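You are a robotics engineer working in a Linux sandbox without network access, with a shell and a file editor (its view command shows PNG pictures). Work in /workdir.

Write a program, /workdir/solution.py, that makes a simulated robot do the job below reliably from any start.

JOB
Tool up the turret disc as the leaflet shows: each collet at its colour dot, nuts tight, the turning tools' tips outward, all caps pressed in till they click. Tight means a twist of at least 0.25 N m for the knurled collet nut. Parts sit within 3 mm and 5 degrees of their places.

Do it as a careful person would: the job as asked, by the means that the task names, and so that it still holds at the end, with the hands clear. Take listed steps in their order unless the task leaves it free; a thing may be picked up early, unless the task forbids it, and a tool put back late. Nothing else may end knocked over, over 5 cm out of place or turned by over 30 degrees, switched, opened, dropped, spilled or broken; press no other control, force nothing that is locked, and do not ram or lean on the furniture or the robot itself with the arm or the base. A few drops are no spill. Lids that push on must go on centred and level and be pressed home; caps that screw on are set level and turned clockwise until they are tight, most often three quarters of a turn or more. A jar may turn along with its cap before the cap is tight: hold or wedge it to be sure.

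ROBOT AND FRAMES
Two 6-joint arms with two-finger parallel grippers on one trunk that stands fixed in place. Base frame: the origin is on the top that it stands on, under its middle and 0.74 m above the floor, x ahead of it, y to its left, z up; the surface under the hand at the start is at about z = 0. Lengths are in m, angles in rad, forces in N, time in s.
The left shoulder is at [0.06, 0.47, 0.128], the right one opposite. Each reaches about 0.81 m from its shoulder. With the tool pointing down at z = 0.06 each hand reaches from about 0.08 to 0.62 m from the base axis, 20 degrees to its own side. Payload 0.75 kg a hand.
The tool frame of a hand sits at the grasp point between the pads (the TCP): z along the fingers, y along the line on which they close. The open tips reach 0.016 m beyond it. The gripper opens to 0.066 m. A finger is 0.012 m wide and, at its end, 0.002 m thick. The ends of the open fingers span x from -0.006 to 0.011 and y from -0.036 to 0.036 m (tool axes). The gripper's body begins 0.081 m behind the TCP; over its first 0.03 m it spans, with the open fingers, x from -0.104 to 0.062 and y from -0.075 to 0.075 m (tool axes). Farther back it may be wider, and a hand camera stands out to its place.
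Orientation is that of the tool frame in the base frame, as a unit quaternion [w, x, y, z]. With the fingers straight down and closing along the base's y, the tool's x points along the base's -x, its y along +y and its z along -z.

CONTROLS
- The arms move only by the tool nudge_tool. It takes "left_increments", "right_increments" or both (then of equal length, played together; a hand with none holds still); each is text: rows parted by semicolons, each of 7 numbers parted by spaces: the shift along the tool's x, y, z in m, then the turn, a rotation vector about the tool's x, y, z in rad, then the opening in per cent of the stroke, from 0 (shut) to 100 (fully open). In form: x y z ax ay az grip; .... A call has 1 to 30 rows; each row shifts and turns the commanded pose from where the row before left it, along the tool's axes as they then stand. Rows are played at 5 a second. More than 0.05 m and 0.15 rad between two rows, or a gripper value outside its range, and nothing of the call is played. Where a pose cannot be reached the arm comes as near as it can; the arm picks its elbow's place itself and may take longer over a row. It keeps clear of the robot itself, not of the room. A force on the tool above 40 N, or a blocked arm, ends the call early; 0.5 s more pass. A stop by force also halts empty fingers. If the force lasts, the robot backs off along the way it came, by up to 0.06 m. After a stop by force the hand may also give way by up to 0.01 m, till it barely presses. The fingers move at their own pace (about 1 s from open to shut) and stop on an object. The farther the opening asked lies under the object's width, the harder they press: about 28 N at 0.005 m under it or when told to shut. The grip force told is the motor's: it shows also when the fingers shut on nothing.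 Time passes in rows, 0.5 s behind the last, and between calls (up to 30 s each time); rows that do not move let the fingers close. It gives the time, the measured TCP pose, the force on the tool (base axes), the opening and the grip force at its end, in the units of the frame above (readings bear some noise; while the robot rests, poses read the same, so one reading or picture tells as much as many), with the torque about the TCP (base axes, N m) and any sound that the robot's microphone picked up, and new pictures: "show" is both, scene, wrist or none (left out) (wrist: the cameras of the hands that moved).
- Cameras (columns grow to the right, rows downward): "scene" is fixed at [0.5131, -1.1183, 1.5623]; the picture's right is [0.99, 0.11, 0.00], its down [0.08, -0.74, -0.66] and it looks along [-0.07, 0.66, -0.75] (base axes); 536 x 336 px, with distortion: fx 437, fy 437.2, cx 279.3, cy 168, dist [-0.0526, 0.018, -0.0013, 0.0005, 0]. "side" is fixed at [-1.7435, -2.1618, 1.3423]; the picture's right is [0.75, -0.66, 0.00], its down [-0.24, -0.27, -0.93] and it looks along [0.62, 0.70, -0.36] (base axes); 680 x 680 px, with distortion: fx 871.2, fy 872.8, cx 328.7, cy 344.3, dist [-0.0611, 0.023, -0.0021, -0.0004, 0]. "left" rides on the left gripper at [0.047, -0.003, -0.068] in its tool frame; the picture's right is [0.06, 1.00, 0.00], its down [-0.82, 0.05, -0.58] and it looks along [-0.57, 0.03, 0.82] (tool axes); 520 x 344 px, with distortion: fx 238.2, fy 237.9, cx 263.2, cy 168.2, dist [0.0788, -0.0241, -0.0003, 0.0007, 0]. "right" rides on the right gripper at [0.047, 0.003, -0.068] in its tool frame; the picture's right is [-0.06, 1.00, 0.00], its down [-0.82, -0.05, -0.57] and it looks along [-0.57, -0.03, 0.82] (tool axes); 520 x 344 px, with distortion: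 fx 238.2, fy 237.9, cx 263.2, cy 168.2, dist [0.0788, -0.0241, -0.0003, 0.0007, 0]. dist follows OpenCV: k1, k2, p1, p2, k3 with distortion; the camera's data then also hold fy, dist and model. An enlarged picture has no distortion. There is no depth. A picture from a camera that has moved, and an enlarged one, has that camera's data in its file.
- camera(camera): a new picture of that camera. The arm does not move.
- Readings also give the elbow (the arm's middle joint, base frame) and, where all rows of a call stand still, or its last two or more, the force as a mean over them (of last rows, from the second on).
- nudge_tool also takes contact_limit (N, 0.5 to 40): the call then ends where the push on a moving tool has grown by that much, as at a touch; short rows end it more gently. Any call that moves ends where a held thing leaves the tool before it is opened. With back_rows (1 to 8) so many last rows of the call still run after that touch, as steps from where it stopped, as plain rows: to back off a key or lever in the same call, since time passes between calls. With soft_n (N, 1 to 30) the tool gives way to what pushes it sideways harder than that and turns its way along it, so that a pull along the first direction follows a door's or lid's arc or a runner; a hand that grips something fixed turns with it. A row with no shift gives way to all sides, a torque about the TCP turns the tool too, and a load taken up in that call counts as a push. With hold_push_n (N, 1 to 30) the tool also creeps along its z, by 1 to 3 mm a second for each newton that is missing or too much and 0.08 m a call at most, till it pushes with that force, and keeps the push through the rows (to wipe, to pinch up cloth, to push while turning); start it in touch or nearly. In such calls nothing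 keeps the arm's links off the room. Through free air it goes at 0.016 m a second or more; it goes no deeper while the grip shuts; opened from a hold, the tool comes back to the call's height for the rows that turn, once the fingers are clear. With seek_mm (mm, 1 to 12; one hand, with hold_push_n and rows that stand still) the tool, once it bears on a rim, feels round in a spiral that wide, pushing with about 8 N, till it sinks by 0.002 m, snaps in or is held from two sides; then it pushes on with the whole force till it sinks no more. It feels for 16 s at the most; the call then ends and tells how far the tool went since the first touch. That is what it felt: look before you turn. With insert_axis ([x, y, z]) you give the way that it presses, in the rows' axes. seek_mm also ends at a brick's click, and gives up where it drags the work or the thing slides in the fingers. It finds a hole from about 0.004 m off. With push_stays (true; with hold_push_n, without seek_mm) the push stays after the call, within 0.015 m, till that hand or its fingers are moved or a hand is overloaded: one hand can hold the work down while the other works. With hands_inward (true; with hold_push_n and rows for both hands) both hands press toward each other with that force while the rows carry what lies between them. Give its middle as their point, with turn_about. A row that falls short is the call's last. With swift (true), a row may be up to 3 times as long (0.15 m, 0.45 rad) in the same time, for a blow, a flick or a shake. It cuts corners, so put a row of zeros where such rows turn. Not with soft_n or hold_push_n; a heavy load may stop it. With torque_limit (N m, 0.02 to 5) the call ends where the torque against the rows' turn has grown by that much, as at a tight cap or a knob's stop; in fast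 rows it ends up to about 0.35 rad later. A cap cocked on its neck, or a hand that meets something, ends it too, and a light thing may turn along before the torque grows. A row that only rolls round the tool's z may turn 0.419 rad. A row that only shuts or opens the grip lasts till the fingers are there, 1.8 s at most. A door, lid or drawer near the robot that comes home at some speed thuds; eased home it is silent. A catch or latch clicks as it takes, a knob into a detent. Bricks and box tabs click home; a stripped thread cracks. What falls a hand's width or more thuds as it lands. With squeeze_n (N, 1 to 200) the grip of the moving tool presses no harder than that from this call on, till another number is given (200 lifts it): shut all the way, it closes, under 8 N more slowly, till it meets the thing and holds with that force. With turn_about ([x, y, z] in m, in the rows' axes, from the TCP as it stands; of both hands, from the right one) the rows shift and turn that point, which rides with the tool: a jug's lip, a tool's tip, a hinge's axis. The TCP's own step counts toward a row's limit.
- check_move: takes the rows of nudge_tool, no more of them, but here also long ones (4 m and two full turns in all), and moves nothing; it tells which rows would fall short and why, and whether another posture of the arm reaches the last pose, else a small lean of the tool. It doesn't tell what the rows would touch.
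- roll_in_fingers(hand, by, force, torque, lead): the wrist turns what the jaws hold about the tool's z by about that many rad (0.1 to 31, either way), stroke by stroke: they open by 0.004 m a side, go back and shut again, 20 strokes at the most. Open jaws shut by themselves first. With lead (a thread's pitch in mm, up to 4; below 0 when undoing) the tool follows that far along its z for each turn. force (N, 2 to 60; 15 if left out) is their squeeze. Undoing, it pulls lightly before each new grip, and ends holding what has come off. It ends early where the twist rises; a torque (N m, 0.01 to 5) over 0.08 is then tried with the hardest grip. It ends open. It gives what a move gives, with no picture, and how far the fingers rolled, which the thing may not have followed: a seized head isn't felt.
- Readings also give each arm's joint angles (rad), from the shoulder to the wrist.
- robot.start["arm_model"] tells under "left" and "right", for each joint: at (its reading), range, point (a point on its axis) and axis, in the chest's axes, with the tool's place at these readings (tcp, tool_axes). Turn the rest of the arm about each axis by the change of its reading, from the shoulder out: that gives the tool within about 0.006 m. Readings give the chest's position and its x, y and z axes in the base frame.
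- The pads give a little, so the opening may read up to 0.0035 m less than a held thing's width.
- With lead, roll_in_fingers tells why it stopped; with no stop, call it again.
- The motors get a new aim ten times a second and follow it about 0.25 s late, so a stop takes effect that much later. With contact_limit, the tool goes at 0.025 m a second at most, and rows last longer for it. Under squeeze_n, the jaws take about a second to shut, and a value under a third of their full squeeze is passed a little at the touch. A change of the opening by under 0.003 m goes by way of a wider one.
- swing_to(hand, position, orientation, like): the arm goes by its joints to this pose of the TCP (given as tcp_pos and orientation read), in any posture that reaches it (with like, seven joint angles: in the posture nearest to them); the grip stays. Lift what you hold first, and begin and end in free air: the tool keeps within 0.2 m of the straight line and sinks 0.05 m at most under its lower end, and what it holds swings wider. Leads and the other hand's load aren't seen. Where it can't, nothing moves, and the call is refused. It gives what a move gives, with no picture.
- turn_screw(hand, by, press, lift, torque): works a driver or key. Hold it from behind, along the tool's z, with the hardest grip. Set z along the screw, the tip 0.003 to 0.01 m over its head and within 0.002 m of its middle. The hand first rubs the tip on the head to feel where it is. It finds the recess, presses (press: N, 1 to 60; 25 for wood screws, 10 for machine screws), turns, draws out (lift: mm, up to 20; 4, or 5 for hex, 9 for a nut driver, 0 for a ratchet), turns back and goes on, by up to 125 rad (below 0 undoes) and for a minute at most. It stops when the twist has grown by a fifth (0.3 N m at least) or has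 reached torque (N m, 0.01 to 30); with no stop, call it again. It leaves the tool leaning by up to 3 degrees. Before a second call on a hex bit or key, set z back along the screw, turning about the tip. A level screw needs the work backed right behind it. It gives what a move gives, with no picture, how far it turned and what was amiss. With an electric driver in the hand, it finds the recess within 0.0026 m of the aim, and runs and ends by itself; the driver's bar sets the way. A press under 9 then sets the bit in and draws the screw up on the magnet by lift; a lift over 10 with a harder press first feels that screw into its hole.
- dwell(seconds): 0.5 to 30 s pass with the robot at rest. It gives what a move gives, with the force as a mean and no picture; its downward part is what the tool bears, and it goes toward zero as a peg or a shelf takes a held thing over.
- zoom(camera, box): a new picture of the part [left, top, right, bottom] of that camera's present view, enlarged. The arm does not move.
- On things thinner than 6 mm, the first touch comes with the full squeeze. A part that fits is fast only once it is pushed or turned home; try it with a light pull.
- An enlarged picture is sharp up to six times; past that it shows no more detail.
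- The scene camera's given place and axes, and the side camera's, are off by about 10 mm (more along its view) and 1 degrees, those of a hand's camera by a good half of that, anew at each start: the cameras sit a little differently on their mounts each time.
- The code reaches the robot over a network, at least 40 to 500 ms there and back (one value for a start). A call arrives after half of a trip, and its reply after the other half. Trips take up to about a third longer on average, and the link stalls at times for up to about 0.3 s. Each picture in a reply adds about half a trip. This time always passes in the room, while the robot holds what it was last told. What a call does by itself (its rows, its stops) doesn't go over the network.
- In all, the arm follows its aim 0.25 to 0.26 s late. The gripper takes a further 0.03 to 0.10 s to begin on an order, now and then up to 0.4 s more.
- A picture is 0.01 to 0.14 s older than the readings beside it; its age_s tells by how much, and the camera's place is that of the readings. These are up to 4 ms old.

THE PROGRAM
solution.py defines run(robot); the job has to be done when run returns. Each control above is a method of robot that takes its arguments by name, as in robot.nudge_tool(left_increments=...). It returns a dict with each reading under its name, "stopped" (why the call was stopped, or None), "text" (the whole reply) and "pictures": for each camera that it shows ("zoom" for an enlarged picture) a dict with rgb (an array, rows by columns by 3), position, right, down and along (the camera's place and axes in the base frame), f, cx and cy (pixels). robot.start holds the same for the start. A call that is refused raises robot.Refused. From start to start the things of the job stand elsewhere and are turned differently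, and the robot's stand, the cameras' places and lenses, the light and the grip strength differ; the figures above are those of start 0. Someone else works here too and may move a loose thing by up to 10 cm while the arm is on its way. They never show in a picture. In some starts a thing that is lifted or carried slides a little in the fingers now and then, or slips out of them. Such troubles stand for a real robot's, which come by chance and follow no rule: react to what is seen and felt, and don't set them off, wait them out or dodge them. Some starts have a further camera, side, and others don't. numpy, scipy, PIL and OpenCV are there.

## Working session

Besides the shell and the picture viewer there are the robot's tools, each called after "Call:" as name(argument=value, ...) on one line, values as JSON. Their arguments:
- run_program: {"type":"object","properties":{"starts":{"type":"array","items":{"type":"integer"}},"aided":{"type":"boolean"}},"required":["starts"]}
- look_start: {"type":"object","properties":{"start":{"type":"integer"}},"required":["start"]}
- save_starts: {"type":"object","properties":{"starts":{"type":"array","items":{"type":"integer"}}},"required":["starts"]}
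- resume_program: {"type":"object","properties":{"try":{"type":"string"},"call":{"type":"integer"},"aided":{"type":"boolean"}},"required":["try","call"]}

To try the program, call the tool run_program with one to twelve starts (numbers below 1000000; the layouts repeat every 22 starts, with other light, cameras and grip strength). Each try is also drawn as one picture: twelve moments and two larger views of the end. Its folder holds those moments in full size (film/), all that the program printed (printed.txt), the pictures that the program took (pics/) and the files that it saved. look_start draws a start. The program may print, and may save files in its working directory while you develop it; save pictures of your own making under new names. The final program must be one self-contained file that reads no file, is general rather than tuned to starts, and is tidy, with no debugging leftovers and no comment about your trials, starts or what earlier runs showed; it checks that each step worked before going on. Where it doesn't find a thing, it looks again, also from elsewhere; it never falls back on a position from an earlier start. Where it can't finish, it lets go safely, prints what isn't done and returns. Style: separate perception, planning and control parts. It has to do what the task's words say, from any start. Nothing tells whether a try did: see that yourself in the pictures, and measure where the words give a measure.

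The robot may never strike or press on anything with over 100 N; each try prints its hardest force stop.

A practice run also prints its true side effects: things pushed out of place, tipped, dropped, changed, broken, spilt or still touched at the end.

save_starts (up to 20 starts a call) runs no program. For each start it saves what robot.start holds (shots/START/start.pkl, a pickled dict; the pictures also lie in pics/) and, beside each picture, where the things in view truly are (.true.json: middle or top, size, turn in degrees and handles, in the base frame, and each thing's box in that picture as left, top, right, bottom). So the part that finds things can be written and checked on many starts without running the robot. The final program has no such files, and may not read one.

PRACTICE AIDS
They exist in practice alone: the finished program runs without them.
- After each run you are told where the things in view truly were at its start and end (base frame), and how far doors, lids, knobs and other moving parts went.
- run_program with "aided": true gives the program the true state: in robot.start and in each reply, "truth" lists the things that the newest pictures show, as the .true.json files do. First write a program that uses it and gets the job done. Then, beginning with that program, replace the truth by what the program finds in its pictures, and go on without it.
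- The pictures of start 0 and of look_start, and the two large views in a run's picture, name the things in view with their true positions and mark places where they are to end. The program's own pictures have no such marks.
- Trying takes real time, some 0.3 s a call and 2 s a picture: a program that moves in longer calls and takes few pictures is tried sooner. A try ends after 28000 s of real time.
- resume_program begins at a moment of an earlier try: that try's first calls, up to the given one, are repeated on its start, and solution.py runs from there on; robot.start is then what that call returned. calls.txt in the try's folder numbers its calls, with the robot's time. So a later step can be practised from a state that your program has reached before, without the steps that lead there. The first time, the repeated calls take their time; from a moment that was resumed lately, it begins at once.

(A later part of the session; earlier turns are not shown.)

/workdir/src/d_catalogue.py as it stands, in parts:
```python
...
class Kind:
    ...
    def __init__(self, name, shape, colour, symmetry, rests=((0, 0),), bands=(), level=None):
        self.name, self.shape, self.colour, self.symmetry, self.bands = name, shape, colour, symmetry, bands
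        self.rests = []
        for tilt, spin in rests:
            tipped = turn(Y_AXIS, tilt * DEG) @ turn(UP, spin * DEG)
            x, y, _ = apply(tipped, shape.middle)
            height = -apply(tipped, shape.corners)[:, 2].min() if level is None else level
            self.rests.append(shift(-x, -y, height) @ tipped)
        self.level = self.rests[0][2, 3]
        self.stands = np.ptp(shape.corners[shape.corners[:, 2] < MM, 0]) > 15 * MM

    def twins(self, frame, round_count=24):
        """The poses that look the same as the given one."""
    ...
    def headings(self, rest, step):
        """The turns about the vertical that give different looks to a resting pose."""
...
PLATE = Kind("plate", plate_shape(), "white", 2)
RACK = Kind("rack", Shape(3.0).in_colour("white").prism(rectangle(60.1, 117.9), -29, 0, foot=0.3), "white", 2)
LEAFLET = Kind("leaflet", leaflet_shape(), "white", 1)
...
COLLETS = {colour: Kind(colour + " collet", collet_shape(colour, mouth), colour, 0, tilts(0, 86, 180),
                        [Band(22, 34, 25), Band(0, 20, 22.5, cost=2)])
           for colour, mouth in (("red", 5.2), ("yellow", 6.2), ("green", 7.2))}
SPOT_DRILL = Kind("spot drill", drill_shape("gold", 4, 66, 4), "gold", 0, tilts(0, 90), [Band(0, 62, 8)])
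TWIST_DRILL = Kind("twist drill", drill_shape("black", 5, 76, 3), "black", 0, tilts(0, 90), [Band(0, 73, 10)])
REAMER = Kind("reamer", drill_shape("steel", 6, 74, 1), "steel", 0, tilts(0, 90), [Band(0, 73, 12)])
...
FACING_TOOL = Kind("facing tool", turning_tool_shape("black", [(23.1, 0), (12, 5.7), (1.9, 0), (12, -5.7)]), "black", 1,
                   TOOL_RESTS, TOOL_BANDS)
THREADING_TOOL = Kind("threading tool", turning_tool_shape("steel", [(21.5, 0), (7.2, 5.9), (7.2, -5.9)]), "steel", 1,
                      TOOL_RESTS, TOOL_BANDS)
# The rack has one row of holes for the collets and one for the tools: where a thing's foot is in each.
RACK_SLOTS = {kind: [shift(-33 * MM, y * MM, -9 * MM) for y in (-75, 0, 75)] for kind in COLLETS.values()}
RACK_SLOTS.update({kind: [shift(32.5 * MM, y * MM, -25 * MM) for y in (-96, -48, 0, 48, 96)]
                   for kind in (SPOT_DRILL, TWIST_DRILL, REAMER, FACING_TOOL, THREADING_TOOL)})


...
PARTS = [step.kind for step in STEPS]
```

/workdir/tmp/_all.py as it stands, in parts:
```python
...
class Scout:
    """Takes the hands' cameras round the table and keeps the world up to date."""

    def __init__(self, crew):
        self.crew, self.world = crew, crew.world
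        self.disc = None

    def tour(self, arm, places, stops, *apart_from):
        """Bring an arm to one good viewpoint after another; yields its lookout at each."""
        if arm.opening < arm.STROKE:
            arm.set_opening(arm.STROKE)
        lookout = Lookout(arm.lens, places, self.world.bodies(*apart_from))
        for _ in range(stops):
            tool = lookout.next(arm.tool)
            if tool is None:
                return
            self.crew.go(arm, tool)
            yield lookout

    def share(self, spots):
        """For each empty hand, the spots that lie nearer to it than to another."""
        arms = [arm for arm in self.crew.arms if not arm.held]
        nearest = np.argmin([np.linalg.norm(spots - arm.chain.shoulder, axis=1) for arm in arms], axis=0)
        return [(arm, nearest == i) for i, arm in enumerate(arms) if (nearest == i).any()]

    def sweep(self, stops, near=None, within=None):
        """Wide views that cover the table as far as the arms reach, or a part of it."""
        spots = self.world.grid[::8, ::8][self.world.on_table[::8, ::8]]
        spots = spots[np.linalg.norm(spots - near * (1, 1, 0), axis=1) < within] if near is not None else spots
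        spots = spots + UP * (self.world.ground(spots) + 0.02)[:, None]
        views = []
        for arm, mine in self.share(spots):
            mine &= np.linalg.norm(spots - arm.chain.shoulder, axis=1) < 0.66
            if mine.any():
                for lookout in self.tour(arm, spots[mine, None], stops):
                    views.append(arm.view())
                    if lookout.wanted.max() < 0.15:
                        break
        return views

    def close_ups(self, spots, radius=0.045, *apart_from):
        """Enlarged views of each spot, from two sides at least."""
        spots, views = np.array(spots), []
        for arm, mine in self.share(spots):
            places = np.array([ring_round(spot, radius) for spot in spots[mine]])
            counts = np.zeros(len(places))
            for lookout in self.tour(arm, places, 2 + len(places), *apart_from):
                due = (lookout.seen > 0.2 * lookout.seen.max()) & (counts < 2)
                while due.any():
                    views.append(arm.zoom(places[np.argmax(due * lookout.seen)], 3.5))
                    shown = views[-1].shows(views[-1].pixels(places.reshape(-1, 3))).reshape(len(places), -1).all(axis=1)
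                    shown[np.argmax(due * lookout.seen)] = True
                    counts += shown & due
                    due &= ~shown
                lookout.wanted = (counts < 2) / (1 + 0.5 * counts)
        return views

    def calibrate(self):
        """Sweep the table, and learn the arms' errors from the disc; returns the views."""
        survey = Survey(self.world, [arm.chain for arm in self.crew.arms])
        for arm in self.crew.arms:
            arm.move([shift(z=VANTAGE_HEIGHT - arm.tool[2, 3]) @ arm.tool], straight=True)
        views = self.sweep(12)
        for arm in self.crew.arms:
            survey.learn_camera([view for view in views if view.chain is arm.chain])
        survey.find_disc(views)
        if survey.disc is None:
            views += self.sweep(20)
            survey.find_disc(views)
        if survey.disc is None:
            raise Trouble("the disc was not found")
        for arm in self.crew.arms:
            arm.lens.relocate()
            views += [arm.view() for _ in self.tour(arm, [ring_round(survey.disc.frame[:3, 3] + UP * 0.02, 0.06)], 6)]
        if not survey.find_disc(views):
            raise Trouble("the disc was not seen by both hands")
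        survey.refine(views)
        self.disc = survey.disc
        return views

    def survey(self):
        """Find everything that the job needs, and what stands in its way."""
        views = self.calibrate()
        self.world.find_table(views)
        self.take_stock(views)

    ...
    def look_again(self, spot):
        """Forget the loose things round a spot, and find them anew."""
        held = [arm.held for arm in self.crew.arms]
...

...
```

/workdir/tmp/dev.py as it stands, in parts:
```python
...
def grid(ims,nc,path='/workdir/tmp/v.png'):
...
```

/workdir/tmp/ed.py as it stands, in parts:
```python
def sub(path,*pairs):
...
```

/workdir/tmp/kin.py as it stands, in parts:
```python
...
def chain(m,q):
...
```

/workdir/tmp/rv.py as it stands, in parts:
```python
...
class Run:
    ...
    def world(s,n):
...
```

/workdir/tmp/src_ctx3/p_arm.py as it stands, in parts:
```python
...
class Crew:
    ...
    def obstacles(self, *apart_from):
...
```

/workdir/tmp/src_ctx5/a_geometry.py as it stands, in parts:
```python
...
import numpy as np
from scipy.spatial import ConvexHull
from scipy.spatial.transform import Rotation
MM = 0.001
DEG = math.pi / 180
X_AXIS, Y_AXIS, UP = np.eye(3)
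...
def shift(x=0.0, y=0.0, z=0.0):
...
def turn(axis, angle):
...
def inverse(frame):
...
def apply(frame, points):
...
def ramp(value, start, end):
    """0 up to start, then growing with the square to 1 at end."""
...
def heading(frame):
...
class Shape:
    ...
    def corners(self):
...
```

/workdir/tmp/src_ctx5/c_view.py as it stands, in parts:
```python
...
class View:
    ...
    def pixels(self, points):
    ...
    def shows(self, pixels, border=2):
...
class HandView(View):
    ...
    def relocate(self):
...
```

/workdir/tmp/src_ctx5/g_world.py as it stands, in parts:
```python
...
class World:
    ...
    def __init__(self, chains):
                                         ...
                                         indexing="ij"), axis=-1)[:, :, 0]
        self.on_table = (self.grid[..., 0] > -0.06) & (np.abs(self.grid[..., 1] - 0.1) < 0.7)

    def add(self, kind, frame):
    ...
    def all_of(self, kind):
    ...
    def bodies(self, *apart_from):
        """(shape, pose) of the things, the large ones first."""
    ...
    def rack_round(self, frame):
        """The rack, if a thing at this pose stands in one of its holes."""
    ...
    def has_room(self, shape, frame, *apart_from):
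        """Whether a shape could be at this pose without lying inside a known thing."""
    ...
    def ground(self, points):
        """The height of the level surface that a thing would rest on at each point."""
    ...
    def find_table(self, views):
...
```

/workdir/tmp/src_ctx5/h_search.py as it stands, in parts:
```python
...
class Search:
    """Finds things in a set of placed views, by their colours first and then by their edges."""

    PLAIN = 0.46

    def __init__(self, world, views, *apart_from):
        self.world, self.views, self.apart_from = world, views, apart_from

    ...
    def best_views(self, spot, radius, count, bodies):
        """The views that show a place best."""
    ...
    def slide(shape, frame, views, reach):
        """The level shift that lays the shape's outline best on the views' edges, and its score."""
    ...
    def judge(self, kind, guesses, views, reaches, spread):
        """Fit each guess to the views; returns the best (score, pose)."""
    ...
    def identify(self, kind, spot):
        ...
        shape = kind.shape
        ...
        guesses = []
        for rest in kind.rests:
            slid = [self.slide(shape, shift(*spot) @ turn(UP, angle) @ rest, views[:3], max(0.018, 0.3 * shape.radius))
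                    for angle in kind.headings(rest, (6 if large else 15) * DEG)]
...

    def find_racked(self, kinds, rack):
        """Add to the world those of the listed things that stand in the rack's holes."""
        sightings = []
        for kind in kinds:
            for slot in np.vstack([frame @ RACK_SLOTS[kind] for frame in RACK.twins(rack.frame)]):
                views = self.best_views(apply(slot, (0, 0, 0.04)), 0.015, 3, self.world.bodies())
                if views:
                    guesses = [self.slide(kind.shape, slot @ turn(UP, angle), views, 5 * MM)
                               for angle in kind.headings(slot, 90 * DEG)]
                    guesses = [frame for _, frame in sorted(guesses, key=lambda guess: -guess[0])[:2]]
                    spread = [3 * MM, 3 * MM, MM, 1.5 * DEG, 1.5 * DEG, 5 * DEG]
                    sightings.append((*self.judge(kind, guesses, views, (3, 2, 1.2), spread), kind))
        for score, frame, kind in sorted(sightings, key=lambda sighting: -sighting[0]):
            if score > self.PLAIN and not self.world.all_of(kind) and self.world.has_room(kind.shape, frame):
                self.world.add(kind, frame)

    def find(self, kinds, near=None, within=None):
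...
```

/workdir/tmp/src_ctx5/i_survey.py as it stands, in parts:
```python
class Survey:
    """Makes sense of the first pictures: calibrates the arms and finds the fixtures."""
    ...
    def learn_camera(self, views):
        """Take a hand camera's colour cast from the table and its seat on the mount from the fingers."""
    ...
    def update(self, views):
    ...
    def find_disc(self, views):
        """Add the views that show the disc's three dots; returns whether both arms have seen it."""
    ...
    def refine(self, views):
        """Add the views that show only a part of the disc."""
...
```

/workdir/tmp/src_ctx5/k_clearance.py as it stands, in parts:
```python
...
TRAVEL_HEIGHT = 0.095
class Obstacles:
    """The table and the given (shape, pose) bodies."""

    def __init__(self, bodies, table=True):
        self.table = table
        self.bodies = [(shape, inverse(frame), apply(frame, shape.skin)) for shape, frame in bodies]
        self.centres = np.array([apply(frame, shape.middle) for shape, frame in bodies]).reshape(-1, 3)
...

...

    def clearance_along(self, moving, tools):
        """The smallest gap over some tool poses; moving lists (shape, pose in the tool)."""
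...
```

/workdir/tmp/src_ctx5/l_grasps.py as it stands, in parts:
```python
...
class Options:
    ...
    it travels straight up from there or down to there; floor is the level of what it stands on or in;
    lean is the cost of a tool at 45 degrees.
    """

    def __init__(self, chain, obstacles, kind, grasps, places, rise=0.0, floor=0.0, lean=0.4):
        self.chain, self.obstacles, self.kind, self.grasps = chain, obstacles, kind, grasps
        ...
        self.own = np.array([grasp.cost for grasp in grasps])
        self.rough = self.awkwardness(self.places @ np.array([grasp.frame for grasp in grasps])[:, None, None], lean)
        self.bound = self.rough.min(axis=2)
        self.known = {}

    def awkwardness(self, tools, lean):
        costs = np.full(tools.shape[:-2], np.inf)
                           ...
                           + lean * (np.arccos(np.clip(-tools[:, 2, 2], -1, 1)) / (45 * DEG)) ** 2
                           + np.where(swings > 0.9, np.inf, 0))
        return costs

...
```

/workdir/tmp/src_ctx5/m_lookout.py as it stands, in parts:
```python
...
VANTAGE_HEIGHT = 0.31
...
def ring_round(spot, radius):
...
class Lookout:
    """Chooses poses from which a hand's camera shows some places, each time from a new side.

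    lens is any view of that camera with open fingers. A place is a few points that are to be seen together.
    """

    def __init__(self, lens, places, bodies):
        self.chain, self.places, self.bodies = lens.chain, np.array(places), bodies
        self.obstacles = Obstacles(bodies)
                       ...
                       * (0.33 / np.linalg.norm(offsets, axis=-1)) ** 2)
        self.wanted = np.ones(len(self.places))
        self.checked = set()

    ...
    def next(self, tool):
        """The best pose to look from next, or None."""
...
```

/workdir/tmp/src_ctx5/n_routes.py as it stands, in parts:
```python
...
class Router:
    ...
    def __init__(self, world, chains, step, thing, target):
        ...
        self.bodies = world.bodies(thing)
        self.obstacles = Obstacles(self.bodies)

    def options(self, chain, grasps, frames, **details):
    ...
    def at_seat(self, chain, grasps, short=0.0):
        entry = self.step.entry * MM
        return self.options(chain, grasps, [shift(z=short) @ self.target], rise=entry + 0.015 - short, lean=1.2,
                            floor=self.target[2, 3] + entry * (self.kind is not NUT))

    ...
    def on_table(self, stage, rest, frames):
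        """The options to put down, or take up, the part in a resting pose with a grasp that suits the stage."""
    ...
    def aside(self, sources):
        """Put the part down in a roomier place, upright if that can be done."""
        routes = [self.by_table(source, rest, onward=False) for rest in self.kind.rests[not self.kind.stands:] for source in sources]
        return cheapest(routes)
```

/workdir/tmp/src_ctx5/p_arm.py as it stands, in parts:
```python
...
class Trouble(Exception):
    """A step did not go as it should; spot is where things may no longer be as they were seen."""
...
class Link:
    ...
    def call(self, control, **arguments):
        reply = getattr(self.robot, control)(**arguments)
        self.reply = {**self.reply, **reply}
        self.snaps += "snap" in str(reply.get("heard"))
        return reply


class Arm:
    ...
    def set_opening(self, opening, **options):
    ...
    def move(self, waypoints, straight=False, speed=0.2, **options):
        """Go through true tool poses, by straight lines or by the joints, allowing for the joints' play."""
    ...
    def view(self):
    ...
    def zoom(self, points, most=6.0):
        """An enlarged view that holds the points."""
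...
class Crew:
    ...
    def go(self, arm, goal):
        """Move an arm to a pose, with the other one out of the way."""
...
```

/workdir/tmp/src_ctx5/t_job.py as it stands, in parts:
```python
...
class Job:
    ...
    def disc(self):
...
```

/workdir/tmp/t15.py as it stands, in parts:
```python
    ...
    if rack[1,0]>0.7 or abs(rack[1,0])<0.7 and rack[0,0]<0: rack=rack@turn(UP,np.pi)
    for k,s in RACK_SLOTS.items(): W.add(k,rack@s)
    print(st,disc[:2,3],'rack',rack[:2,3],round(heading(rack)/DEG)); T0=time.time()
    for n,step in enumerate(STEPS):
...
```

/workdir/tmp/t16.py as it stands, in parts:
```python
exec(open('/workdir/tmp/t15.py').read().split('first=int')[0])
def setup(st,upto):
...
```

```bash
cd /workdir && cat > tmp/x.py <<'P'
exec(open('tmp/ed.py').read())
sub('a_geometry.py',('from scipy.spatial import ConvexHull','from scipy.optimize import linear_sum_assignment\nfrom scipy.spatial import ConvexHull'))
sub('d_catalogue.py',('''        self.stands = np.ptp(shape.corners[shape.corners[:, 2] < MM, 0]) > 15 * MM
''','''        self.stands = np.ptp(shape.corners[shape.corners[:, 2] < MM, 0]) > 15 * MM or len(rests) == 1
        self.free_rests = self.rests if self.stands else self.rests[1:]
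'''))
sub('g_world.py',('''        self.on_table = (self.grid''','''        self.setbacks = []   # tool poses at which the present step has gone wrong
        self.on_table = (self.grid'''))
sub('h_search.py',
('''    PLAIN = 0.46
''','''    PLAIN = 0.46
    LIKELY = 0.38
'''),
('''        for rest in kind.rests:
            slid''','''        for rest in kind.free_rests:
            slid'''),
('''    def find_racked(self, kinds, rack):
        """Add to the world those of the listed things that stand in the rack's holes."""
        sightings = []
        for kind in kinds:
            for slot in np.vstack([frame @ RACK_SLOTS[kind] for frame in RACK.twins(rack.frame)]):
                views = self.best_views(apply(slot, (0, 0, 0.04)), 0.015, 3, self.world.bodies())
                if views:
                    guesses = [self.slide(kind.shape, slot @ turn(UP, angle), views, 5 * MM)
                               for angle in kind.headings(slot, 90 * DEG)]
                    guesses = [frame for _, frame in sorted(guesses, key=lambda guess: -guess[0])[:2]]
                    spread = [3 * MM, 3 * MM, MM, 1.5 * DEG, 1.5 * DEG, 5 * DEG]
                    sightings.append((*self.judge(kind, guesses, views, (3, 2, 1.2), spread), kind))
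        for score, frame, kind in sorted(sightings, key=lambda sighting: -sighting[0]):
            if score > self.PLAIN and not self.world.all_of(kind) and self.world.has_room(kind.shape, frame):
                self.world.add(kind, frame)
''','''    def identify_upright(self, kind, hole):
        """The best pose for a thing of the kind that stands in a hole: (score, pose)."""
        views = self.best_views(apply(hole, (0, 0, 0.04)), 0.015, 3, self.world.bodies())
        if not views:
            return 0.0, hole
        guesses = [self.slide(kind.shape, hole @ turn(UP, angle), views, 5 * MM) for angle in kind.headings(hole, 45 * DEG)]
        guesses = [frame for _, frame in sorted(guesses, key=lambda guess: -guess[0])[:3]]
        return self.judge(kind, guesses, views, (3, 2, 1.2), [3 * MM, 3 * MM, MM, 2 * DEG, 2 * DEG, 10 * DEG])

    def find_racked(self, kinds, rack):
        """Share the listed things out among the rack's holes, and add those that are borne out to the world."""
        layouts = []
        for frame in RACK.twins(rack.frame):
            layouts.append([])
            for row, holes in RACK_ROWS:
                row = [kind for kind in row if kind in kinds]
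                sightings = [[self.identify_upright(kind, frame @ hole) for hole in holes] for kind in row]
                gains = np.array([[max(score - self.LIKELY, 0) for score, _ in line] for line in sightings])
                gains = gains.reshape(len(row), len(holes))
                layouts[-1] += [(gains[i, k], row[i], sightings[i][k][1]) for i, k in zip(*linear_sum_assignment(-gains))]
        for gain, kind, frame in max(layouts, key=lambda layout: sum(entry[0] for entry in layout)):
            if gain > 0:
                self.world.add(kind, frame)
'''))
sub('d_catalogue.py',('''RACK_SLOTS = {kind: [shift(-33 * MM, y * MM, -9 * MM) for y in (-75, 0, 75)] for kind in COLLETS.values()}
RACK_SLOTS.update({kind: [shift(32.5 * MM, y * MM, -25 * MM) for y in (-96, -48, 0, 48, 96)]
                   for kind in (SPOT_DRILL, TWIST_DRILL, REAMER, FACING_TOOL, THREADING_TOOL)})
''','''RACK_ROWS = [(tuple(COLLETS.values()), [shift(-33 * MM, y * MM, -9 * MM) for y in (-75, 0, 75)]),
             ((SPOT_DRILL, TWIST_DRILL, REAMER, FACING_TOOL, THREADING_TOOL),
              [shift(32.5 * MM, y * MM, -25 * MM) for y in (-96, -48, 0, 48, 96)])]
RACKED = [kind for row, _ in RACK_ROWS for kind in row]
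'''))
sub('k_clearance.py',('''    """The table and the given (shape, pose) bodies."""

    def __init__(self, bodies, table=True):
        self.table = table
''','''    """The table, the given (shape, pose) bodies, and tool poses that have not worked."""

    def __init__(self, bodies, table=True, setbacks=()):
        self.table, self.setbacks = table, setbacks
'''),
('''    def clearance_along(''','''    def wariness(self, tools):
        """A cost for each tool pose that is like one that has not worked."""
        costs = np.zeros(len(tools))
        for failed in self.setbacks:
            local = inverse(failed) @ tools
            costs += 2 * ((np.linalg.norm(local[:, :3, 3], axis=1) < 0.02) & (local[:, 2, 2] > 0.95) & (local[:, 1, 1] > 0.8))
        return costs

    def clearance_along('''))
sub('l_grasps.py',('''    lean is the cost of a tool at 45 degrees.
''','''    lean is the cost of a tool at 45 degrees, and blind that of a camera that looks past what lies below.
'''),('floor=0.0, lean=0.4):','floor=0.0, lean=0.4, blind=0.0):'),
('''        self.rough = self.awkwardness(self.places @ np.array([grasp.frame for grasp in grasps])[:, None, None], lean)
''','''        self.rough = self.awkwardness(self.places @ np.array([grasp.frame for grasp in grasps])[:, None, None], lean, blind)
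'''),('def awkwardness(self, tools, lean):','def awkwardness(self, tools, lean, blind):'),
('''                           + np.where(swings > 0.9, np.inf, 0))
''','''                           + blind * ramp(tools[:, 2, :3] @ self.chain.mount[:3, 2], -0.65, -0.3)
                           + self.obstacles.wariness(tools) + np.where(swings > 0.9, np.inf, 0))
'''))
sub('n_routes.py',('''        self.obstacles = Obstacles(self.bodies)
''','''        self.obstacles = Obstacles(self.bodies, setbacks=world.setbacks)
'''),('''rise=entry + 0.015 - short, lean=1.2,
''','''rise=entry + 0.015 - short, lean=1.2, blind=2,
'''),('for rest in self.kind.rests[not self.kind.stands:] for source','for rest in self.kind.free_rests for source'))
sub('m_lookout.py',('''    lens is any view of that camera with open fingers. A place is a few points that are to be seen together.
    """

    def __init__(self, lens, places, bodies):''','''    lens is any view of that camera with open fingers. A place is a few points that are to be seen together.
    stale lists points that were looked from in vain.
    """

    def __init__(self, lens, places, bodies, stale=()):'''),
('''        self.wanted = np.ones(len(self.places))
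''','''        self.merits /= 1 + np.exp(-np.square((self.eyes[:, None] - np.reshape(stale, (-1, 3))) / 0.06).sum(axis=2)).sum(axis=1)[:, None]
        self.wanted = np.ones(len(self.places))
'''))
sub('p_arm.py',('''        reply = getattr(self.robot, control)(**arguments)
''','''        try:
            reply = getattr(self.robot, control)(**arguments)
        except self.robot.Refused as refusal:
            raise Trouble(f"{control} was refused: {refusal}") from refusal
'''))
P
python tmp/x.py; cat > src/q_scout.py <<'P'
# =============================================================================
# Control: looking about
# =============================================================================

class Scout:
    """Takes the hands' cameras round the table and keeps the world up to date."""

    def __init__(self, crew):
        self.crew, self.world = crew, crew.world
        self.eyes = []   # where the present search has looked from

    def tour(self, arm, places, stops, *apart_from):
        """Bring an arm to one good viewpoint after another; yields its lookout at each."""
        lookout = Lookout(arm.lens, places, self.world.bodies(*apart_from), self.eyes)
        for _ in range(stops):
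            tool = lookout.next(arm.tool)
            if tool is None:
                return
            self.crew.go(arm, tool)
            if arm.opening < arm.STROKE:
                arm.set_opening(arm.STROKE)
            yield lookout

    def share(self, spots):
        """For each empty hand, the spots that lie nearer to it than to another."""
        arms = [arm for arm in self.crew.arms if not arm.held]
        nearest = np.argmin([np.linalg.norm(spots - arm.chain.shoulder, axis=1) for arm in arms], axis=0)
        return [(arm, nearest == i) for i, arm in enumerate(arms) if (nearest == i).any()]

    def sweep(self, stops, near=None, within=None):
        """Wide views that cover the table as far as the arms reach, or a part of it."""
        spots = self.world.grid[::8, ::8][self.world.on_table[::8, ::8]]
        spots = spots[np.linalg.norm(spots - near * (1, 1, 0), axis=1) < within] if near is not None else spots
        spots = spots + UP * (self.world.ground(spots) + 0.02)[:, None]
        views = []
        for arm, mine in self.share(spots):
            mine &= np.linalg.norm(spots - arm.chain.shoulder, axis=1) < 0.7
            if mine.any():
                for lookout in self.tour(arm, spots[mine, None], stops):
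                    views.append(arm.view())
                    if lookout.wanted.max() < 0.15:
                        break
        return views

    def close_ups(self, spots, radius=0.045, *apart_from):
        """Enlarged views of each spot, from two sides at least."""
        spots, views = np.array(spots), []
        for arm, mine in self.share(spots):
            places = np.array([ring_round(spot, radius) for spot in spots[mine]])
            counts = np.zeros(len(places))
            for lookout in self.tour(arm, places, 2 + len(places), *apart_from):
                due = (lookout.seen > 0.2 * lookout.seen.max()) & (counts < 2)
                while due.any():
                    views.append(arm.zoom(places[np.argmax(due * lookout.seen)], 3.5))
                    shown = views[-1].shows(views[-1].pixels(places.reshape(-1, 3))).reshape(len(places), -1).all(axis=1)
                    shown[np.argmax(due * lookout.seen)] = True
                    counts += shown & due
                    due &= ~shown
                lookout.wanted = (counts < 2) / (1 + 0.5 * counts)
        return views

    def calibrate(self):
        """Sweep the table, and learn the arms' errors from the disc; returns the views."""
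        survey = Survey(self.world, [arm.chain for arm in self.crew.arms])
        for arm in self.crew.arms:
            arm.move([shift(z=VANTAGE_HEIGHT - arm.tool[2, 3]) @ arm.tool], straight=True)
        views = self.sweep(12)
        for arm in self.crew.arms:
            survey.learn_camera([view for view in views if view.chain is arm.chain])
        survey.find_disc(views)
        if survey.disc is None:
            views += self.sweep(20)
            survey.find_disc(views)
        if survey.disc is None:
            raise Trouble("the disc was not found")
        for arm in self.crew.arms:
            arm.lens.relocate()
            views += [arm.view() for _ in self.tour(arm, [ring_round(survey.disc.frame[:3, 3] + UP * 0.02, 0.06)], 6)]
        if not survey.find_disc(views):
            raise Trouble("the disc was not seen by both hands")
        survey.refine(views)
        return views

    def survey(self):
        """Find everything that the job needs, and what stands in its way."""
        views = self.calibrate()
        self.world.find_table(views)
        self.take_stock(views)
        self.hunt(PARTS, 1)

    def missing(self, kinds):
        return list((Counter(kinds) - Counter(thing.kind for thing in self.world.things)).elements())

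    def hunt(self, kinds, rounds):
        """Search the whole table, from new viewpoints each round, while one of these things is lacking."""
        for _ in range(rounds):
            if self.missing(kinds):
                self.take_stock(self.sweep(14))

    def look_again(self, spot):
        """Forget the loose things round a spot, and find them anew."""
        held = [arm.held for arm in self.crew.arms]
        stale = [thing for thing in self.world.things if thing.kind in (*PARTS, PLATE, RACK) and not thing.fitted
                 and thing not in held and np.linalg.norm((thing.middle - spot)[:2]) < 0.11 + thing.shape.radius]
        stale += [thing for thing in self.world.things if self.world.rack_round(thing.frame) in stale and thing not in held]
        views = self.sweep(6, spot, 0.22)
        self.world.things = [thing for thing in self.world.things if thing not in stale]
        self.take_stock(views, spot, 0.35)

    def take_stock(self, views, near=None, within=None):
        """Find whatever the world lacks, starting from these wide views."""
        for kind in self.missing([LEAFLET, PLATE, RACK]):
            if not Search(self.world, views).find([kind])[0]:
                views += self.sweep(8)
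                Search(self.world, views).find([kind])
        self.crew.lowest = TRAVEL_HEIGHT
        for rack in self.world.all_of(RACK):
            if self.missing(RACKED) and (near is None or np.linalg.norm(rack.middle - near) < within):
                close = self.close_ups(apply(rack.frame, [(0, y, 0.015) for y in (-0.07, 0, 0.07)]), 0.055)
                Search(self.world, close).find_racked(self.missing(RACKED), rack)
                views += close
        if self.missing(PARTS):
            views += self.find(self.missing(PARTS), views, near, within)
        self.eyes = self.eyes + [view.frame[:3, 3] for view in views] if self.missing(PARTS) else []

    def find(self, kinds, views, near=None, within=None):
        """Search wide views for things, and enter those that close-ups bear out; returns the close-ups."""
        sighted, doubtful = Search(self.world, views).find(kinds, near, within)
        spots = [thing.middle for thing in sighted]
        for _, kind, frame in doubtful:
            spot = apply(frame, kind.shape.middle)
            if len(spots) < len(kinds) + 1 and all(np.linalg.norm(spot - other) > 0.03 for other in spots):
                spots.append(spot)
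        close = self.close_ups(spots, 0.045, *sighted) if spots else []
        self.world.things = [thing for thing in self.world.things if thing not in sighted]
        if close:
            Search(self.world, close).find(kinds, near, within)
        return close
P
python - <<'P'
import re
s=open('/workdir/tmp/t15.py').read()
s=s.replace("    for k,s in RACK_SLOTS.items(): W.add(k,rack@s)\n","    for row,holes in RACK_ROWS:\n        for k,h in zip(row,holes[::-1]): W.add(k,rack@h@turn(UP,np.pi))\n")
open('/workdir/tmp/t15.py','w').write(s)
P
cat > tmp/t29.py <<'P'
exec(open('/workdir/tmp/rv.py').read())
R=Run('020_start112'); W=R.world(320); rack=W.all_of(RACK)[0]
W.things=[t for t in W.things if t.kind not in RACKED]
V=[R.view(n) for n in(71,72,73,75,76,77)]
t=time.time(); Search(W,V).find_racked(RACKED,rack); print(time.time()-t)
for t in W.things:
    if t.kind in RACKED: L=inverse(rack.frame)@t.frame; print(t.kind.name,L[:3,3]/MM,round(heading(L)/DEG))
P
python tmp/t29.py; (MIN=4.5 python tmp/t15.py 110 111 112 113 114 115 116 117 118 119 120 > tmp/o1.txt 2>&1 &  MIN=4.5 python tmp/t15.py 121 122 123 124 125 126 127 128 129 130 131 > tmp/o2.txt 2>&1; wait); cat tmp/o1.txt tmp/o2.txt | cut -c1-170
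```

```text
4.319678783416748
red collet [-31.745  74.143  -8.657] -5
yellow collet [-30.961  -0.953  -9.492] 8
green collet [-31.222 -76.105  -8.793] 2
spot drill [ 35.669 101.452 -24.986] 0
twist drill [ 34.541  46.619 -25.054] 0
reamer [ 35.475  -0.325 -25.31 ] 0
facing tool [ 33.84  -48.676 -24.802] -180
threading tool [ 34.598 -95.599 -24.874] -179
110 [0.376 0.1  ] rack [ 0.427 -0.194] 0
  green collet 7                   d16.3 table 7.4 r p-10 az0 h15 w25 c0.1 o41 | r p-10 az0 h15 w25 c0.2 o41 | - (array([0.06, 0.1 ]), np.float64(1.0)) 0.3+0.9s
  reamer 7                         d14.1 seat 14.1 r p-60 az0 h52 w12 c1.0 o28 | r p-60 az0 h52 w12 c12.8 o28 | -  0.4+4.9s
  facing tool 1                    d5.1 seat 5.1 r p50 az0 h33 w12 c1.3 o28 | r p50 az0 h33 w12 c3.7 o28 | -  0.3+0.5s
  threading tool 5                 dinf table 10.9 r p-70 az270 h36 w12 c1.5 o28 | r p-70 az270 h36 w12 c1.1 o28 | - (array([ 0.129, -0.114]), np.float64(0.0)) 0.2+0.9s
  time 24
111 [0.268 0.049] rack [ 0.364 -0.228] 18
  green collet 7                   d5.0 seat 5.0 r p50 az0 h29 w25 c0.5 o41 | r p50 az0 h29 w25 c3.3 o41 | -  0.4+0.0s
  threading tool 5                 dinf table 11.7 r p-70 az270 h36 w12 c1.4 o28 | r p-70 az270 h36 w12 c1.1 o28 | - (array([ 0.108, -0.215]), np.float64(0.0)) 0.0+1.2s
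  time 19
112 [0.365 0.155] rack [ 0.464 -0.175] 17
  turning holder 1                 d12.6 table 5.0 l p-70 az0 h56 w32 c0.1 o48 | l p-70 az0 h56 w32 c1.4 o48 | - (array([0.34, 0.72]), np.float64(1.0)) 0.2+0.4s
  yellow collet 4                  d4.8 seat 4.8 r p50 az0 h29 w25 c0.5 o41 | r p50 az0 h29 w25 c3.0 o41 | -  0.2+0.0s
  green collet 7                   dinf table 7.3 r p-10 az0 h15 w25 c0.1 o41 | r p-10 az0 h15 w25 c0.2 o41 | - (array([0.06, 0.1 ]), np.float64(1.0)) 0.1+0.8s
  reamer 7                         d21.3 table 15.7 r p-70 az0 h63 w12 c1.5 o28 | r p-70 az0 h63 w12 c1.2 o28 | - (array([ 0.082, -0.152]), np.float64(0.0)) 0.2+4.2s
  facing tool 1                    dinf table 12.6 r p60 az0 h56 w12 c3.0 o28 | r p60 az0 h56 w12 c1.7 o28 | - (array([ 0.235, -0.04 ]), np.float64(0.0)) 0.0+2.2s
  threading tool 5                 dinf table 10.6 r p-70 az270 h36 w12 c1.3 o28 | r p-70 az270 h36 w12 c1.2 o28 | - (array([ 0.194, -0.011]), np.float64(0.0)) 0.1+1.4s
  time 23
113 [0.374 0.055] rack [ 0.405 -0.204] 5
  green collet 7                   d5.7 seat 5.7 r p50 az0 h29 w25 c0.5 o41 | r p50 az0 h29 w25 c4.0 o41 | -  0.2+0.9s
  threading tool 5                 dinf table 11.1 r p-70 az270 h36 w12 c1.5 o28 | r p-70 az270 h36 w12 c1.1 o28 | - (array([ 0.089, -0.134]), np.float64(0.0)) 0.0+0.7s
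  time 17
114 [0.318 0.103] rack [ 0.381 -0.16 ] -8
  green collet 7                   d7.7 seat 7.7 r p50 az0 h29 w25 c0.5 o41 | r p50 az0 h29 w25 c4.8 o41 | -  0.5+1.2s
  reamer 7                         d4.6 seat 4.6 r p60 az0 h59 w12 c0.8 o28 | r p60 az0 h59 w12 c3.5 o28 | -  0.3+0.0s
  facing tool 1                    d5.3 seat 5.3 r p50 az0 h30 w12 c1.8 o28 | r p50 az0 h30 w12 c3.4 o28 | -  0.0+0.4s
  threading tool 5                 dinf air 11.0 r p50 az0 h35 w12 c0.7 o28 | r p50 az0 h35 w12 c0.3 o24 | l p50 az180 h60 w12 c0.4 o24  0.0+0.8s
  time 17
115 [0.371 0.047] rack [ 0.433 -0.287] 21
  green collet 7                   d5.2 seat 5.2 r p50 az0 h29 w25 c0.5 o41 | r p50 az0 h29 w25 c3.5 o41 | -  0.2+1.0s
  threading tool 5                 dinf table 11.0 r p-70 az270 h36 w12 c1.3 o28 | r p-70 az270 h36 w12 c1.1 o28 | - (array([ 0.089, -0.134]), np.float64(0.0)) 0.0+0.9s
  time 19
116 [0.372 0.002] rack [ 0.474 -0.313] -17
  collet holder 7                  dinf air 8.0 l p160 az0 h44 w46 c0.1 o62 | l p160 az0 h44 w46 c0.5 o58 | r p40 az45 h60 w32 c0.1 o44  0.4+4.7s
  green collet 7                   d4.6 seat 4.6 r p50 az0 h29 w25 c0.5 o41 | r p50 az0 h29 w25 c2.9 o41 | -  0.2+0.0s
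  threading tool 5                 dinf table 11.2 r p-70 az270 h36 w12 c1.5 o28 | r p-70 az270 h36 w12 c1.1 o28 | - (array([ 0.089, -0.134]), np.float64(0.0)) 0.0+0.4s
  time 18
117 [0.369 0.15 ] rack [ 0.436 -0.176] -13
  yellow collet 4                  d4.8 seat 4.8 r p50 az0 h29 w25 c0.5 o41 | r p50 az0 h29 w25 c3.0 o41 | -  0.3+0.0s
  green collet 7                   dinf table 7.5 r p25 az0 h20 w25 c0.1 o41 | r p25 az0 h20 w25 c0.2 o41 | - (array([0.06, 0.08]), np.float64(1.0)) 0.2+1.0s
  reamer 7                         d21.1 table 15.4 r p-70 az0 h63 w12 c1.4 o28 | r p-70 az0 h63 w12 c1.2 o28 | - (array([ 0.252, -0.058]), np.float64(0.0)) 0.2+4.2s
  facing tool 1                    dinf air 10.5 r p20 az180 h55 w12 c0.2 o28 | r p20 az180 h55 w12 c0.4 o24 | l p70 az0 h33 w12 c0.4 o24  0.0+0.6s
  threading tool 5                 dinf air 11.0 r p50 az0 h35 w12 c0.7 o28 | r p50 az0 h35 w12 c0.3 o24 | l p50 az180 h60 w12 c0.4 o24  0.0+0.8s
  time 22
118 [0.375 0.15 ] rack [ 0.405 -0.158] 33
  blue cap 6                       dinf seat inf - | - | -  0.1+1.0s
  yellow collet 4                  d4.8 seat 4.8 r p50 az0 h29 w25 c0.6 o41 | r p50 az0 h29 w25 c3.0 o41 | -  0.3+0.0s
  green collet 7                   dinf table 8.6 r p30 az0 h16 w25 c0.4 o41 | r p30 az0 h16 w25 c0.7 o41 | - (array([0.  , 0.16]), np.float64(1.0)) 0.1+0.9s
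  facing tool 1                    dinf air 11.5 r p10 az180 h54 w12 c0.5 o28 | r p10 az180 h54 w12 c0.4 o24 | l p80 az0 h35 w12 c0.4 o24  0.0+0.4s
  threading tool 5                 dinf table 10.7 r p-70 az270 h36 w12 c1.4 o28 | r p-70 az270 h36 w12 c1.2 o28 | - (array([ 0.194, -0.011]), np.float64(0.0)) 0.0+0.9s
  time 18
119 [0.365 0.149] rack [ 0.414 -0.165] 12
  yellow collet 4                  d4.7 seat 4.7 r p50 az0 h29 w25 c0.6 o41 | r p50 az0 h29 w25 c3.0 o41 | -  0.3+0.0s
  green collet 7                   dinf table 7.5 r p-10 az0 h21 w25 c0.0 o41 | r p-10 az0 h21 w25 c0.2 o41 | - (array([0.06, 0.1 ]), np.float64(1.0)) 0.2+0.8s
  reamer 7                         d4.6 seat 4.6 l p50 az0 h60 w12 c2.7 o28 | l p50 az0 h60 w12 c1.5 o28 | -  0.2+0.0s
  facing tool 1                    dinf air 11.5 r p15 az180 h54 w12 c0.5 o28 | r p15 az180 h54 w12 c0.4 o24 | l p70 az0 h35 w12 c0.4 o24  0.0+1.1s
  threading tool 5                 dinf table 10.7 r p-70 az270 h36 w12 c1.4 o28 | r p-70 az270 h36 w12 c1.2 o28 | - (array([ 0.194, -0.011]), np.float64(0.0)) 0.1+1.3s
  time 20
120 [0.365 0.151] rack [ 0.46  -0.087] -33
  green collet 7                   d5.6 seat 5.6 l p40 az0 h29 w25 c1.1 o41 | l p40 az0 h29 w25 c1.9 o41 | -  0.4+0.9s
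  reamer 7                         d4.6 seat 4.6 l p60 az0 h59 w12 c2.2 o28 | l p60 az0 h59 w12 c2.2 o28 | -  0.2+0.0s
  facing tool 1                    d4.5 seat 4.5 l p60 az0 h56 w12 c1.8 o28 | l p60 az0 h56 w12 c2.2 o28 | -  0.0+0.0s
  threading tool 5                 dinf air 10.8 r p50 az0 h35 w12 c0.6 o28 | r p50 az0 h35 w12 c0.3 o24 | l p50 az180 h60 w12 c0.4 o24  0.0+0.8s
  time 18
121 [0.319 0.096] rack [ 0.423 -0.228] -16
  green collet 7                   d6.2 seat 6.2 r p50 az0 h29 w25 c0.5 o41 | r p50 az0 h29 w25 c4.5 o41 | -  0.2+1.0s
  facing tool 1                    d4.5 seat 4.5 r p50 az0 h33 w12 c1.0 o28 | r p50 az0 h33 w12 c3.5 o28 | -  0.2+0.0s
  threading tool 5                 dinf air 11.0 r p50 az0 h35 w12 c0.7 o28 | r p50 az0 h35 w12 c0.3 o24 | l p50 az180 h60 w12 c0.4 o24  0.2+1.0s
  time 25
122 [0.374 0.149] rack [ 0.459 -0.158] 6
  yellow collet 4                  d4.8 seat 4.8 r p50 az0 h29 w25 c0.5 o41 | r p50 az0 h29 w25 c3.0 o41 | -  0.2+0.0s
  green collet 7                   dinf table 7.3 r p-10 az0 h17 w25 c0.0 o41 | r p-10 az0 h17 w25 c0.2 o41 | - (array([0.06, 0.1 ]), np.float64(1.0)) 0.2+1.0s
  reamer 7                         d14.8 seat 14.8 l p-60 az0 h61 w12 c2.8 o28 | l p-60 az0 h61 w12 c11.3 o28 | -  0.2+4.4s
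  facing tool 1                    dinf table 11.3 r p60 az0 h56 w12 c1.6 o28 | r p60 az0 h56 w12 c1.7 o28 | - (array([ 0.235, -0.04 ]), np.float64(0.0)) 0.1+2.1s
  threading tool 5                 dinf table 10.7 r p-70 az270 h36 w12 c1.4 o28 | r p-70 az270 h36 w12 c1.2 o28 | - (array([ 0.194, -0.011]), np.float64(0.0)) 0.0+1.1s
  time 28
123 [0.319 0.054] rack [ 0.438 -0.193] 10
  green collet 7                   d4.7 seat 4.7 r p50 az0 h29 w25 c0.5 o41 | r p50 az0 h29 w25 c3.0 o41 | -  0.2+0.0s
  threading tool 5                 dinf table 11.2 r p-70 az270 h36 w12 c1.4 o28 | r p-70 az270 h36 w12 c1.1 o28 | - (array([ 0.049, -0.174]), np.float64(0.0)) 0.0+1.4s
  time 22
124 [0.373 0.1  ] rack [ 0.446 -0.229] 12
  collet holder 7                  dinf table 8.5 l p110 az0 h42 w46 c2.9 o62 | l p110 az0 h42 w46 c0.6 o62 | - (array([0.403, 0.749]), np.float64(0.4)) 0.4+7.5s
  green collet 7                   d16.3 table 7.1 r p-10 az0 h15 w25 c0.1 o41 | r p-10 az0 h15 w25 c0.2 o41 | - (array([0.06, 0.1 ]), np.float64(1.0)) 0.2+0.9s
  reamer 7                         d14.1 air 11.7 r p50 az0 h68 w12 c0.5 o28 | r p50 az0 h68 w12 c0.6 o24 | l p70 az0 h46 w12 c0.2 o24  0.3+3.4s
  facing tool 1                    d7.0 seat 7.0 r p50 az0 h33 w12 c3.1 o28 | r p50 az0 h33 w12 c3.8 o28 | -  0.0+0.6s
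  threading tool 5                 dinf table 10.8 r p-70 az270 h36 w12 c1.4 o28 | r p-70 az270 h36 w12 c1.1 o28 | - (array([ 0.129, -0.114]), np.float64(0.0)) 0.0+1.2s
  time 30
125 [0.371 0.053] rack [ 0.443 -0.279] -12
  green collet 7                   d5.0 seat 5.0 r p50 az0 h29 w25 c0.5 o41 | r p50 az0 h29 w25 c3.3 o41 | -  0.1+0.8s
  threading tool 5                 dinf table 11.2 r p-70 az270 h36 w12 c1.5 o28 | r p-70 az270 h36 w12 c1.1 o28 | - (array([ 0.089, -0.134]), np.float64(0.0)) 0.0+0.6s
  time 17
126 [ 0.374 -0.008] rack [ 0.505 -0.263] -9
  green collet 7                   d4.5 seat 4.5 r p30 az0 h28 w25 c0.2 o41 | r p30 az0 h28 w25 c3.1 o41 | -  0.3+0.0s
  threading tool 5                 dinf table 11.1 r p-70 az270 h36 w12 c1.4 o28 | r p-70 az270 h36 w12 c1.1 o28 | - (array([ 0.089, -0.134]), np.float64(0.0)) 0.0+0.5s
  time 16
127 [0.369 0.147] rack [ 0.477 -0.13 ] 24
  collet holder 2                  d4.5 seat 4.5 l p50 az15 h55 w32 c1.0 o48 | l p50 az15 h55 w32 c1.9 o48 | -  0.9+0.0s
  collet holder 7                  d27.8 table 8.9 l p-90 az0 h66 w32 c0.0 o48 | l p-90 az0 h66 w32 c2.9 o48 | - (array([0.2 , 0.72]), np.float64(1.0)) 0.4+0.2s
  yellow collet 4                  d4.8 seat 4.8 r p50 az0 h29 w25 c0.6 o41 | r p50 az0 h29 w25 c3.0 o41 | -  0.2+0.0s
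  green collet 7                   dinf table 7.3 r p-10 az0 h17 w25 c0.0 o41 | r p-10 az0 h17 w25 c0.2 o41 | - (array([0.06, 0.1 ]), np.float64(1.0)) 0.1+0.7s
  reamer 7                         d6.7 seat 6.7 l p50 az0 h63 w12 c4.0 o28 | l p50 az0 h63 w12 c1.5 o28 | -  0.2+3.3s
  facing tool 1                    dinf table 13.5 r p60 az0 h56 w12 c3.8 o28 | r p60 az0 h56 w12 c1.7 o28 | - (array([ 0.235, -0.04 ]), np.float64(0.0)) 0.0+1.2s
  threading tool 5                 dinf seat inf - | - | -  0.0+1.6s
  time 23
128 [0.369 0.102] rack [ 0.523 -0.169] 0
  green collet 7                   d16.2 table 6.8 r p-10 az0 h19 w25 c0.0 o41 | r p-10 az0 h19 w25 c0.0 o41 | - (array([0.08, 0.1 ]), np.float64(1.0)) 0.3+0.8s
  reamer 7                         d14.1 seat 14.1 r p-60 az0 h52 w12 c1.0 o28 | r p-60 az0 h52 w12 c12.7 o28 | -  0.3+3.6s
  facing tool 1                    d6.3 seat 6.3 r p60 az0 h54 w12 c2.0 o28 | r p60 az0 h54 w12 c4.1 o28 | -  0.1+1.7s
  threading tool 5                 dinf table 10.8 r p-70 az270 h36 w12 c1.4 o28 | r p-70 az270 h36 w12 c1.1 o28 | - (array([ 0.129, -0.114]), np.float64(0.0)) 0.1+0.8s
  time 23
129 [0.265 0.102] rack [ 0.355 -0.175] -8
  collet holder 7                  d5.1 seat 5.1 l p40 az30 h55 w32 c2.3 o48 | l p40 az30 h55 w32 c1.0 o48 | -  0.6+0.6s
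  green collet 7                   d5.2 seat 5.2 r p50 az0 h29 w25 c0.5 o41 | r p50 az0 h29 w25 c3.5 o41 | -  0.3+1.1s
  facing tool 1                    dinf air 10.5 r p50 az0 h35 w12 c0.6 o28 | r p50 az0 h35 w12 c0.3 o24 | l p50 az180 h56 w12 c0.4 o24  0.0+0.9s
  threading tool 5                 dinf air 10.9 r p50 az0 h35 w12 c0.7 o28 | r p50 az0 h35 w12 c0.3 o24 | l p50 az180 h60 w12 c0.4 o24  0.0+0.9s
  time 26
130 [0.274 0.101] rack [ 0.346 -0.174] 14
  green collet 7                   d5.3 seat 5.3 r p50 az0 h29 w25 c0.5 o41 | r p50 az0 h29 w25 c3.6 o41 | -  0.1+0.9s
  facing tool 1                    dinf air 11.2 r p50 az0 h35 w12 c1.4 o28 | r p50 az0 h35 w12 c0.3 o24 | l p50 az180 h56 w12 c0.4 o24  0.0+0.9s
  threading tool 5                 dinf table 11.3 r p-70 az270 h36 w12 c1.5 o28 | r p-70 az270 h36 w12 c1.1 o28 | - (array([ 0.049, -0.174]), np.float64(0.0)) 0.0+1.0s
  time 18
131 [0.368 0.052] rack [ 0.434 -0.223] -32
  collet holder 7                  dinf air 9.4 l p180 az0 h45 w46 c0.0 o62 | l p180 az0 h45 w46 c0.8 o58 | r p50 az45 h66 w32 c0.1 o44  0.2+6.0s
  green collet 7                   d5.3 seat 5.3 r p50 az0 h29 w25 c0.5 o41 | r p50 az0 h29 w25 c3.6 o41 | -  0.1+0.9s
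  threading tool 5                 d14.0 air 10.9 r p50 az0 h35 w12 c0.6 o28 | r p50 az0 h35 w12 c0.3 o24 | l p50 az180 h60 w12 c0.4 o24  0.1+0.5s
  time 18
```

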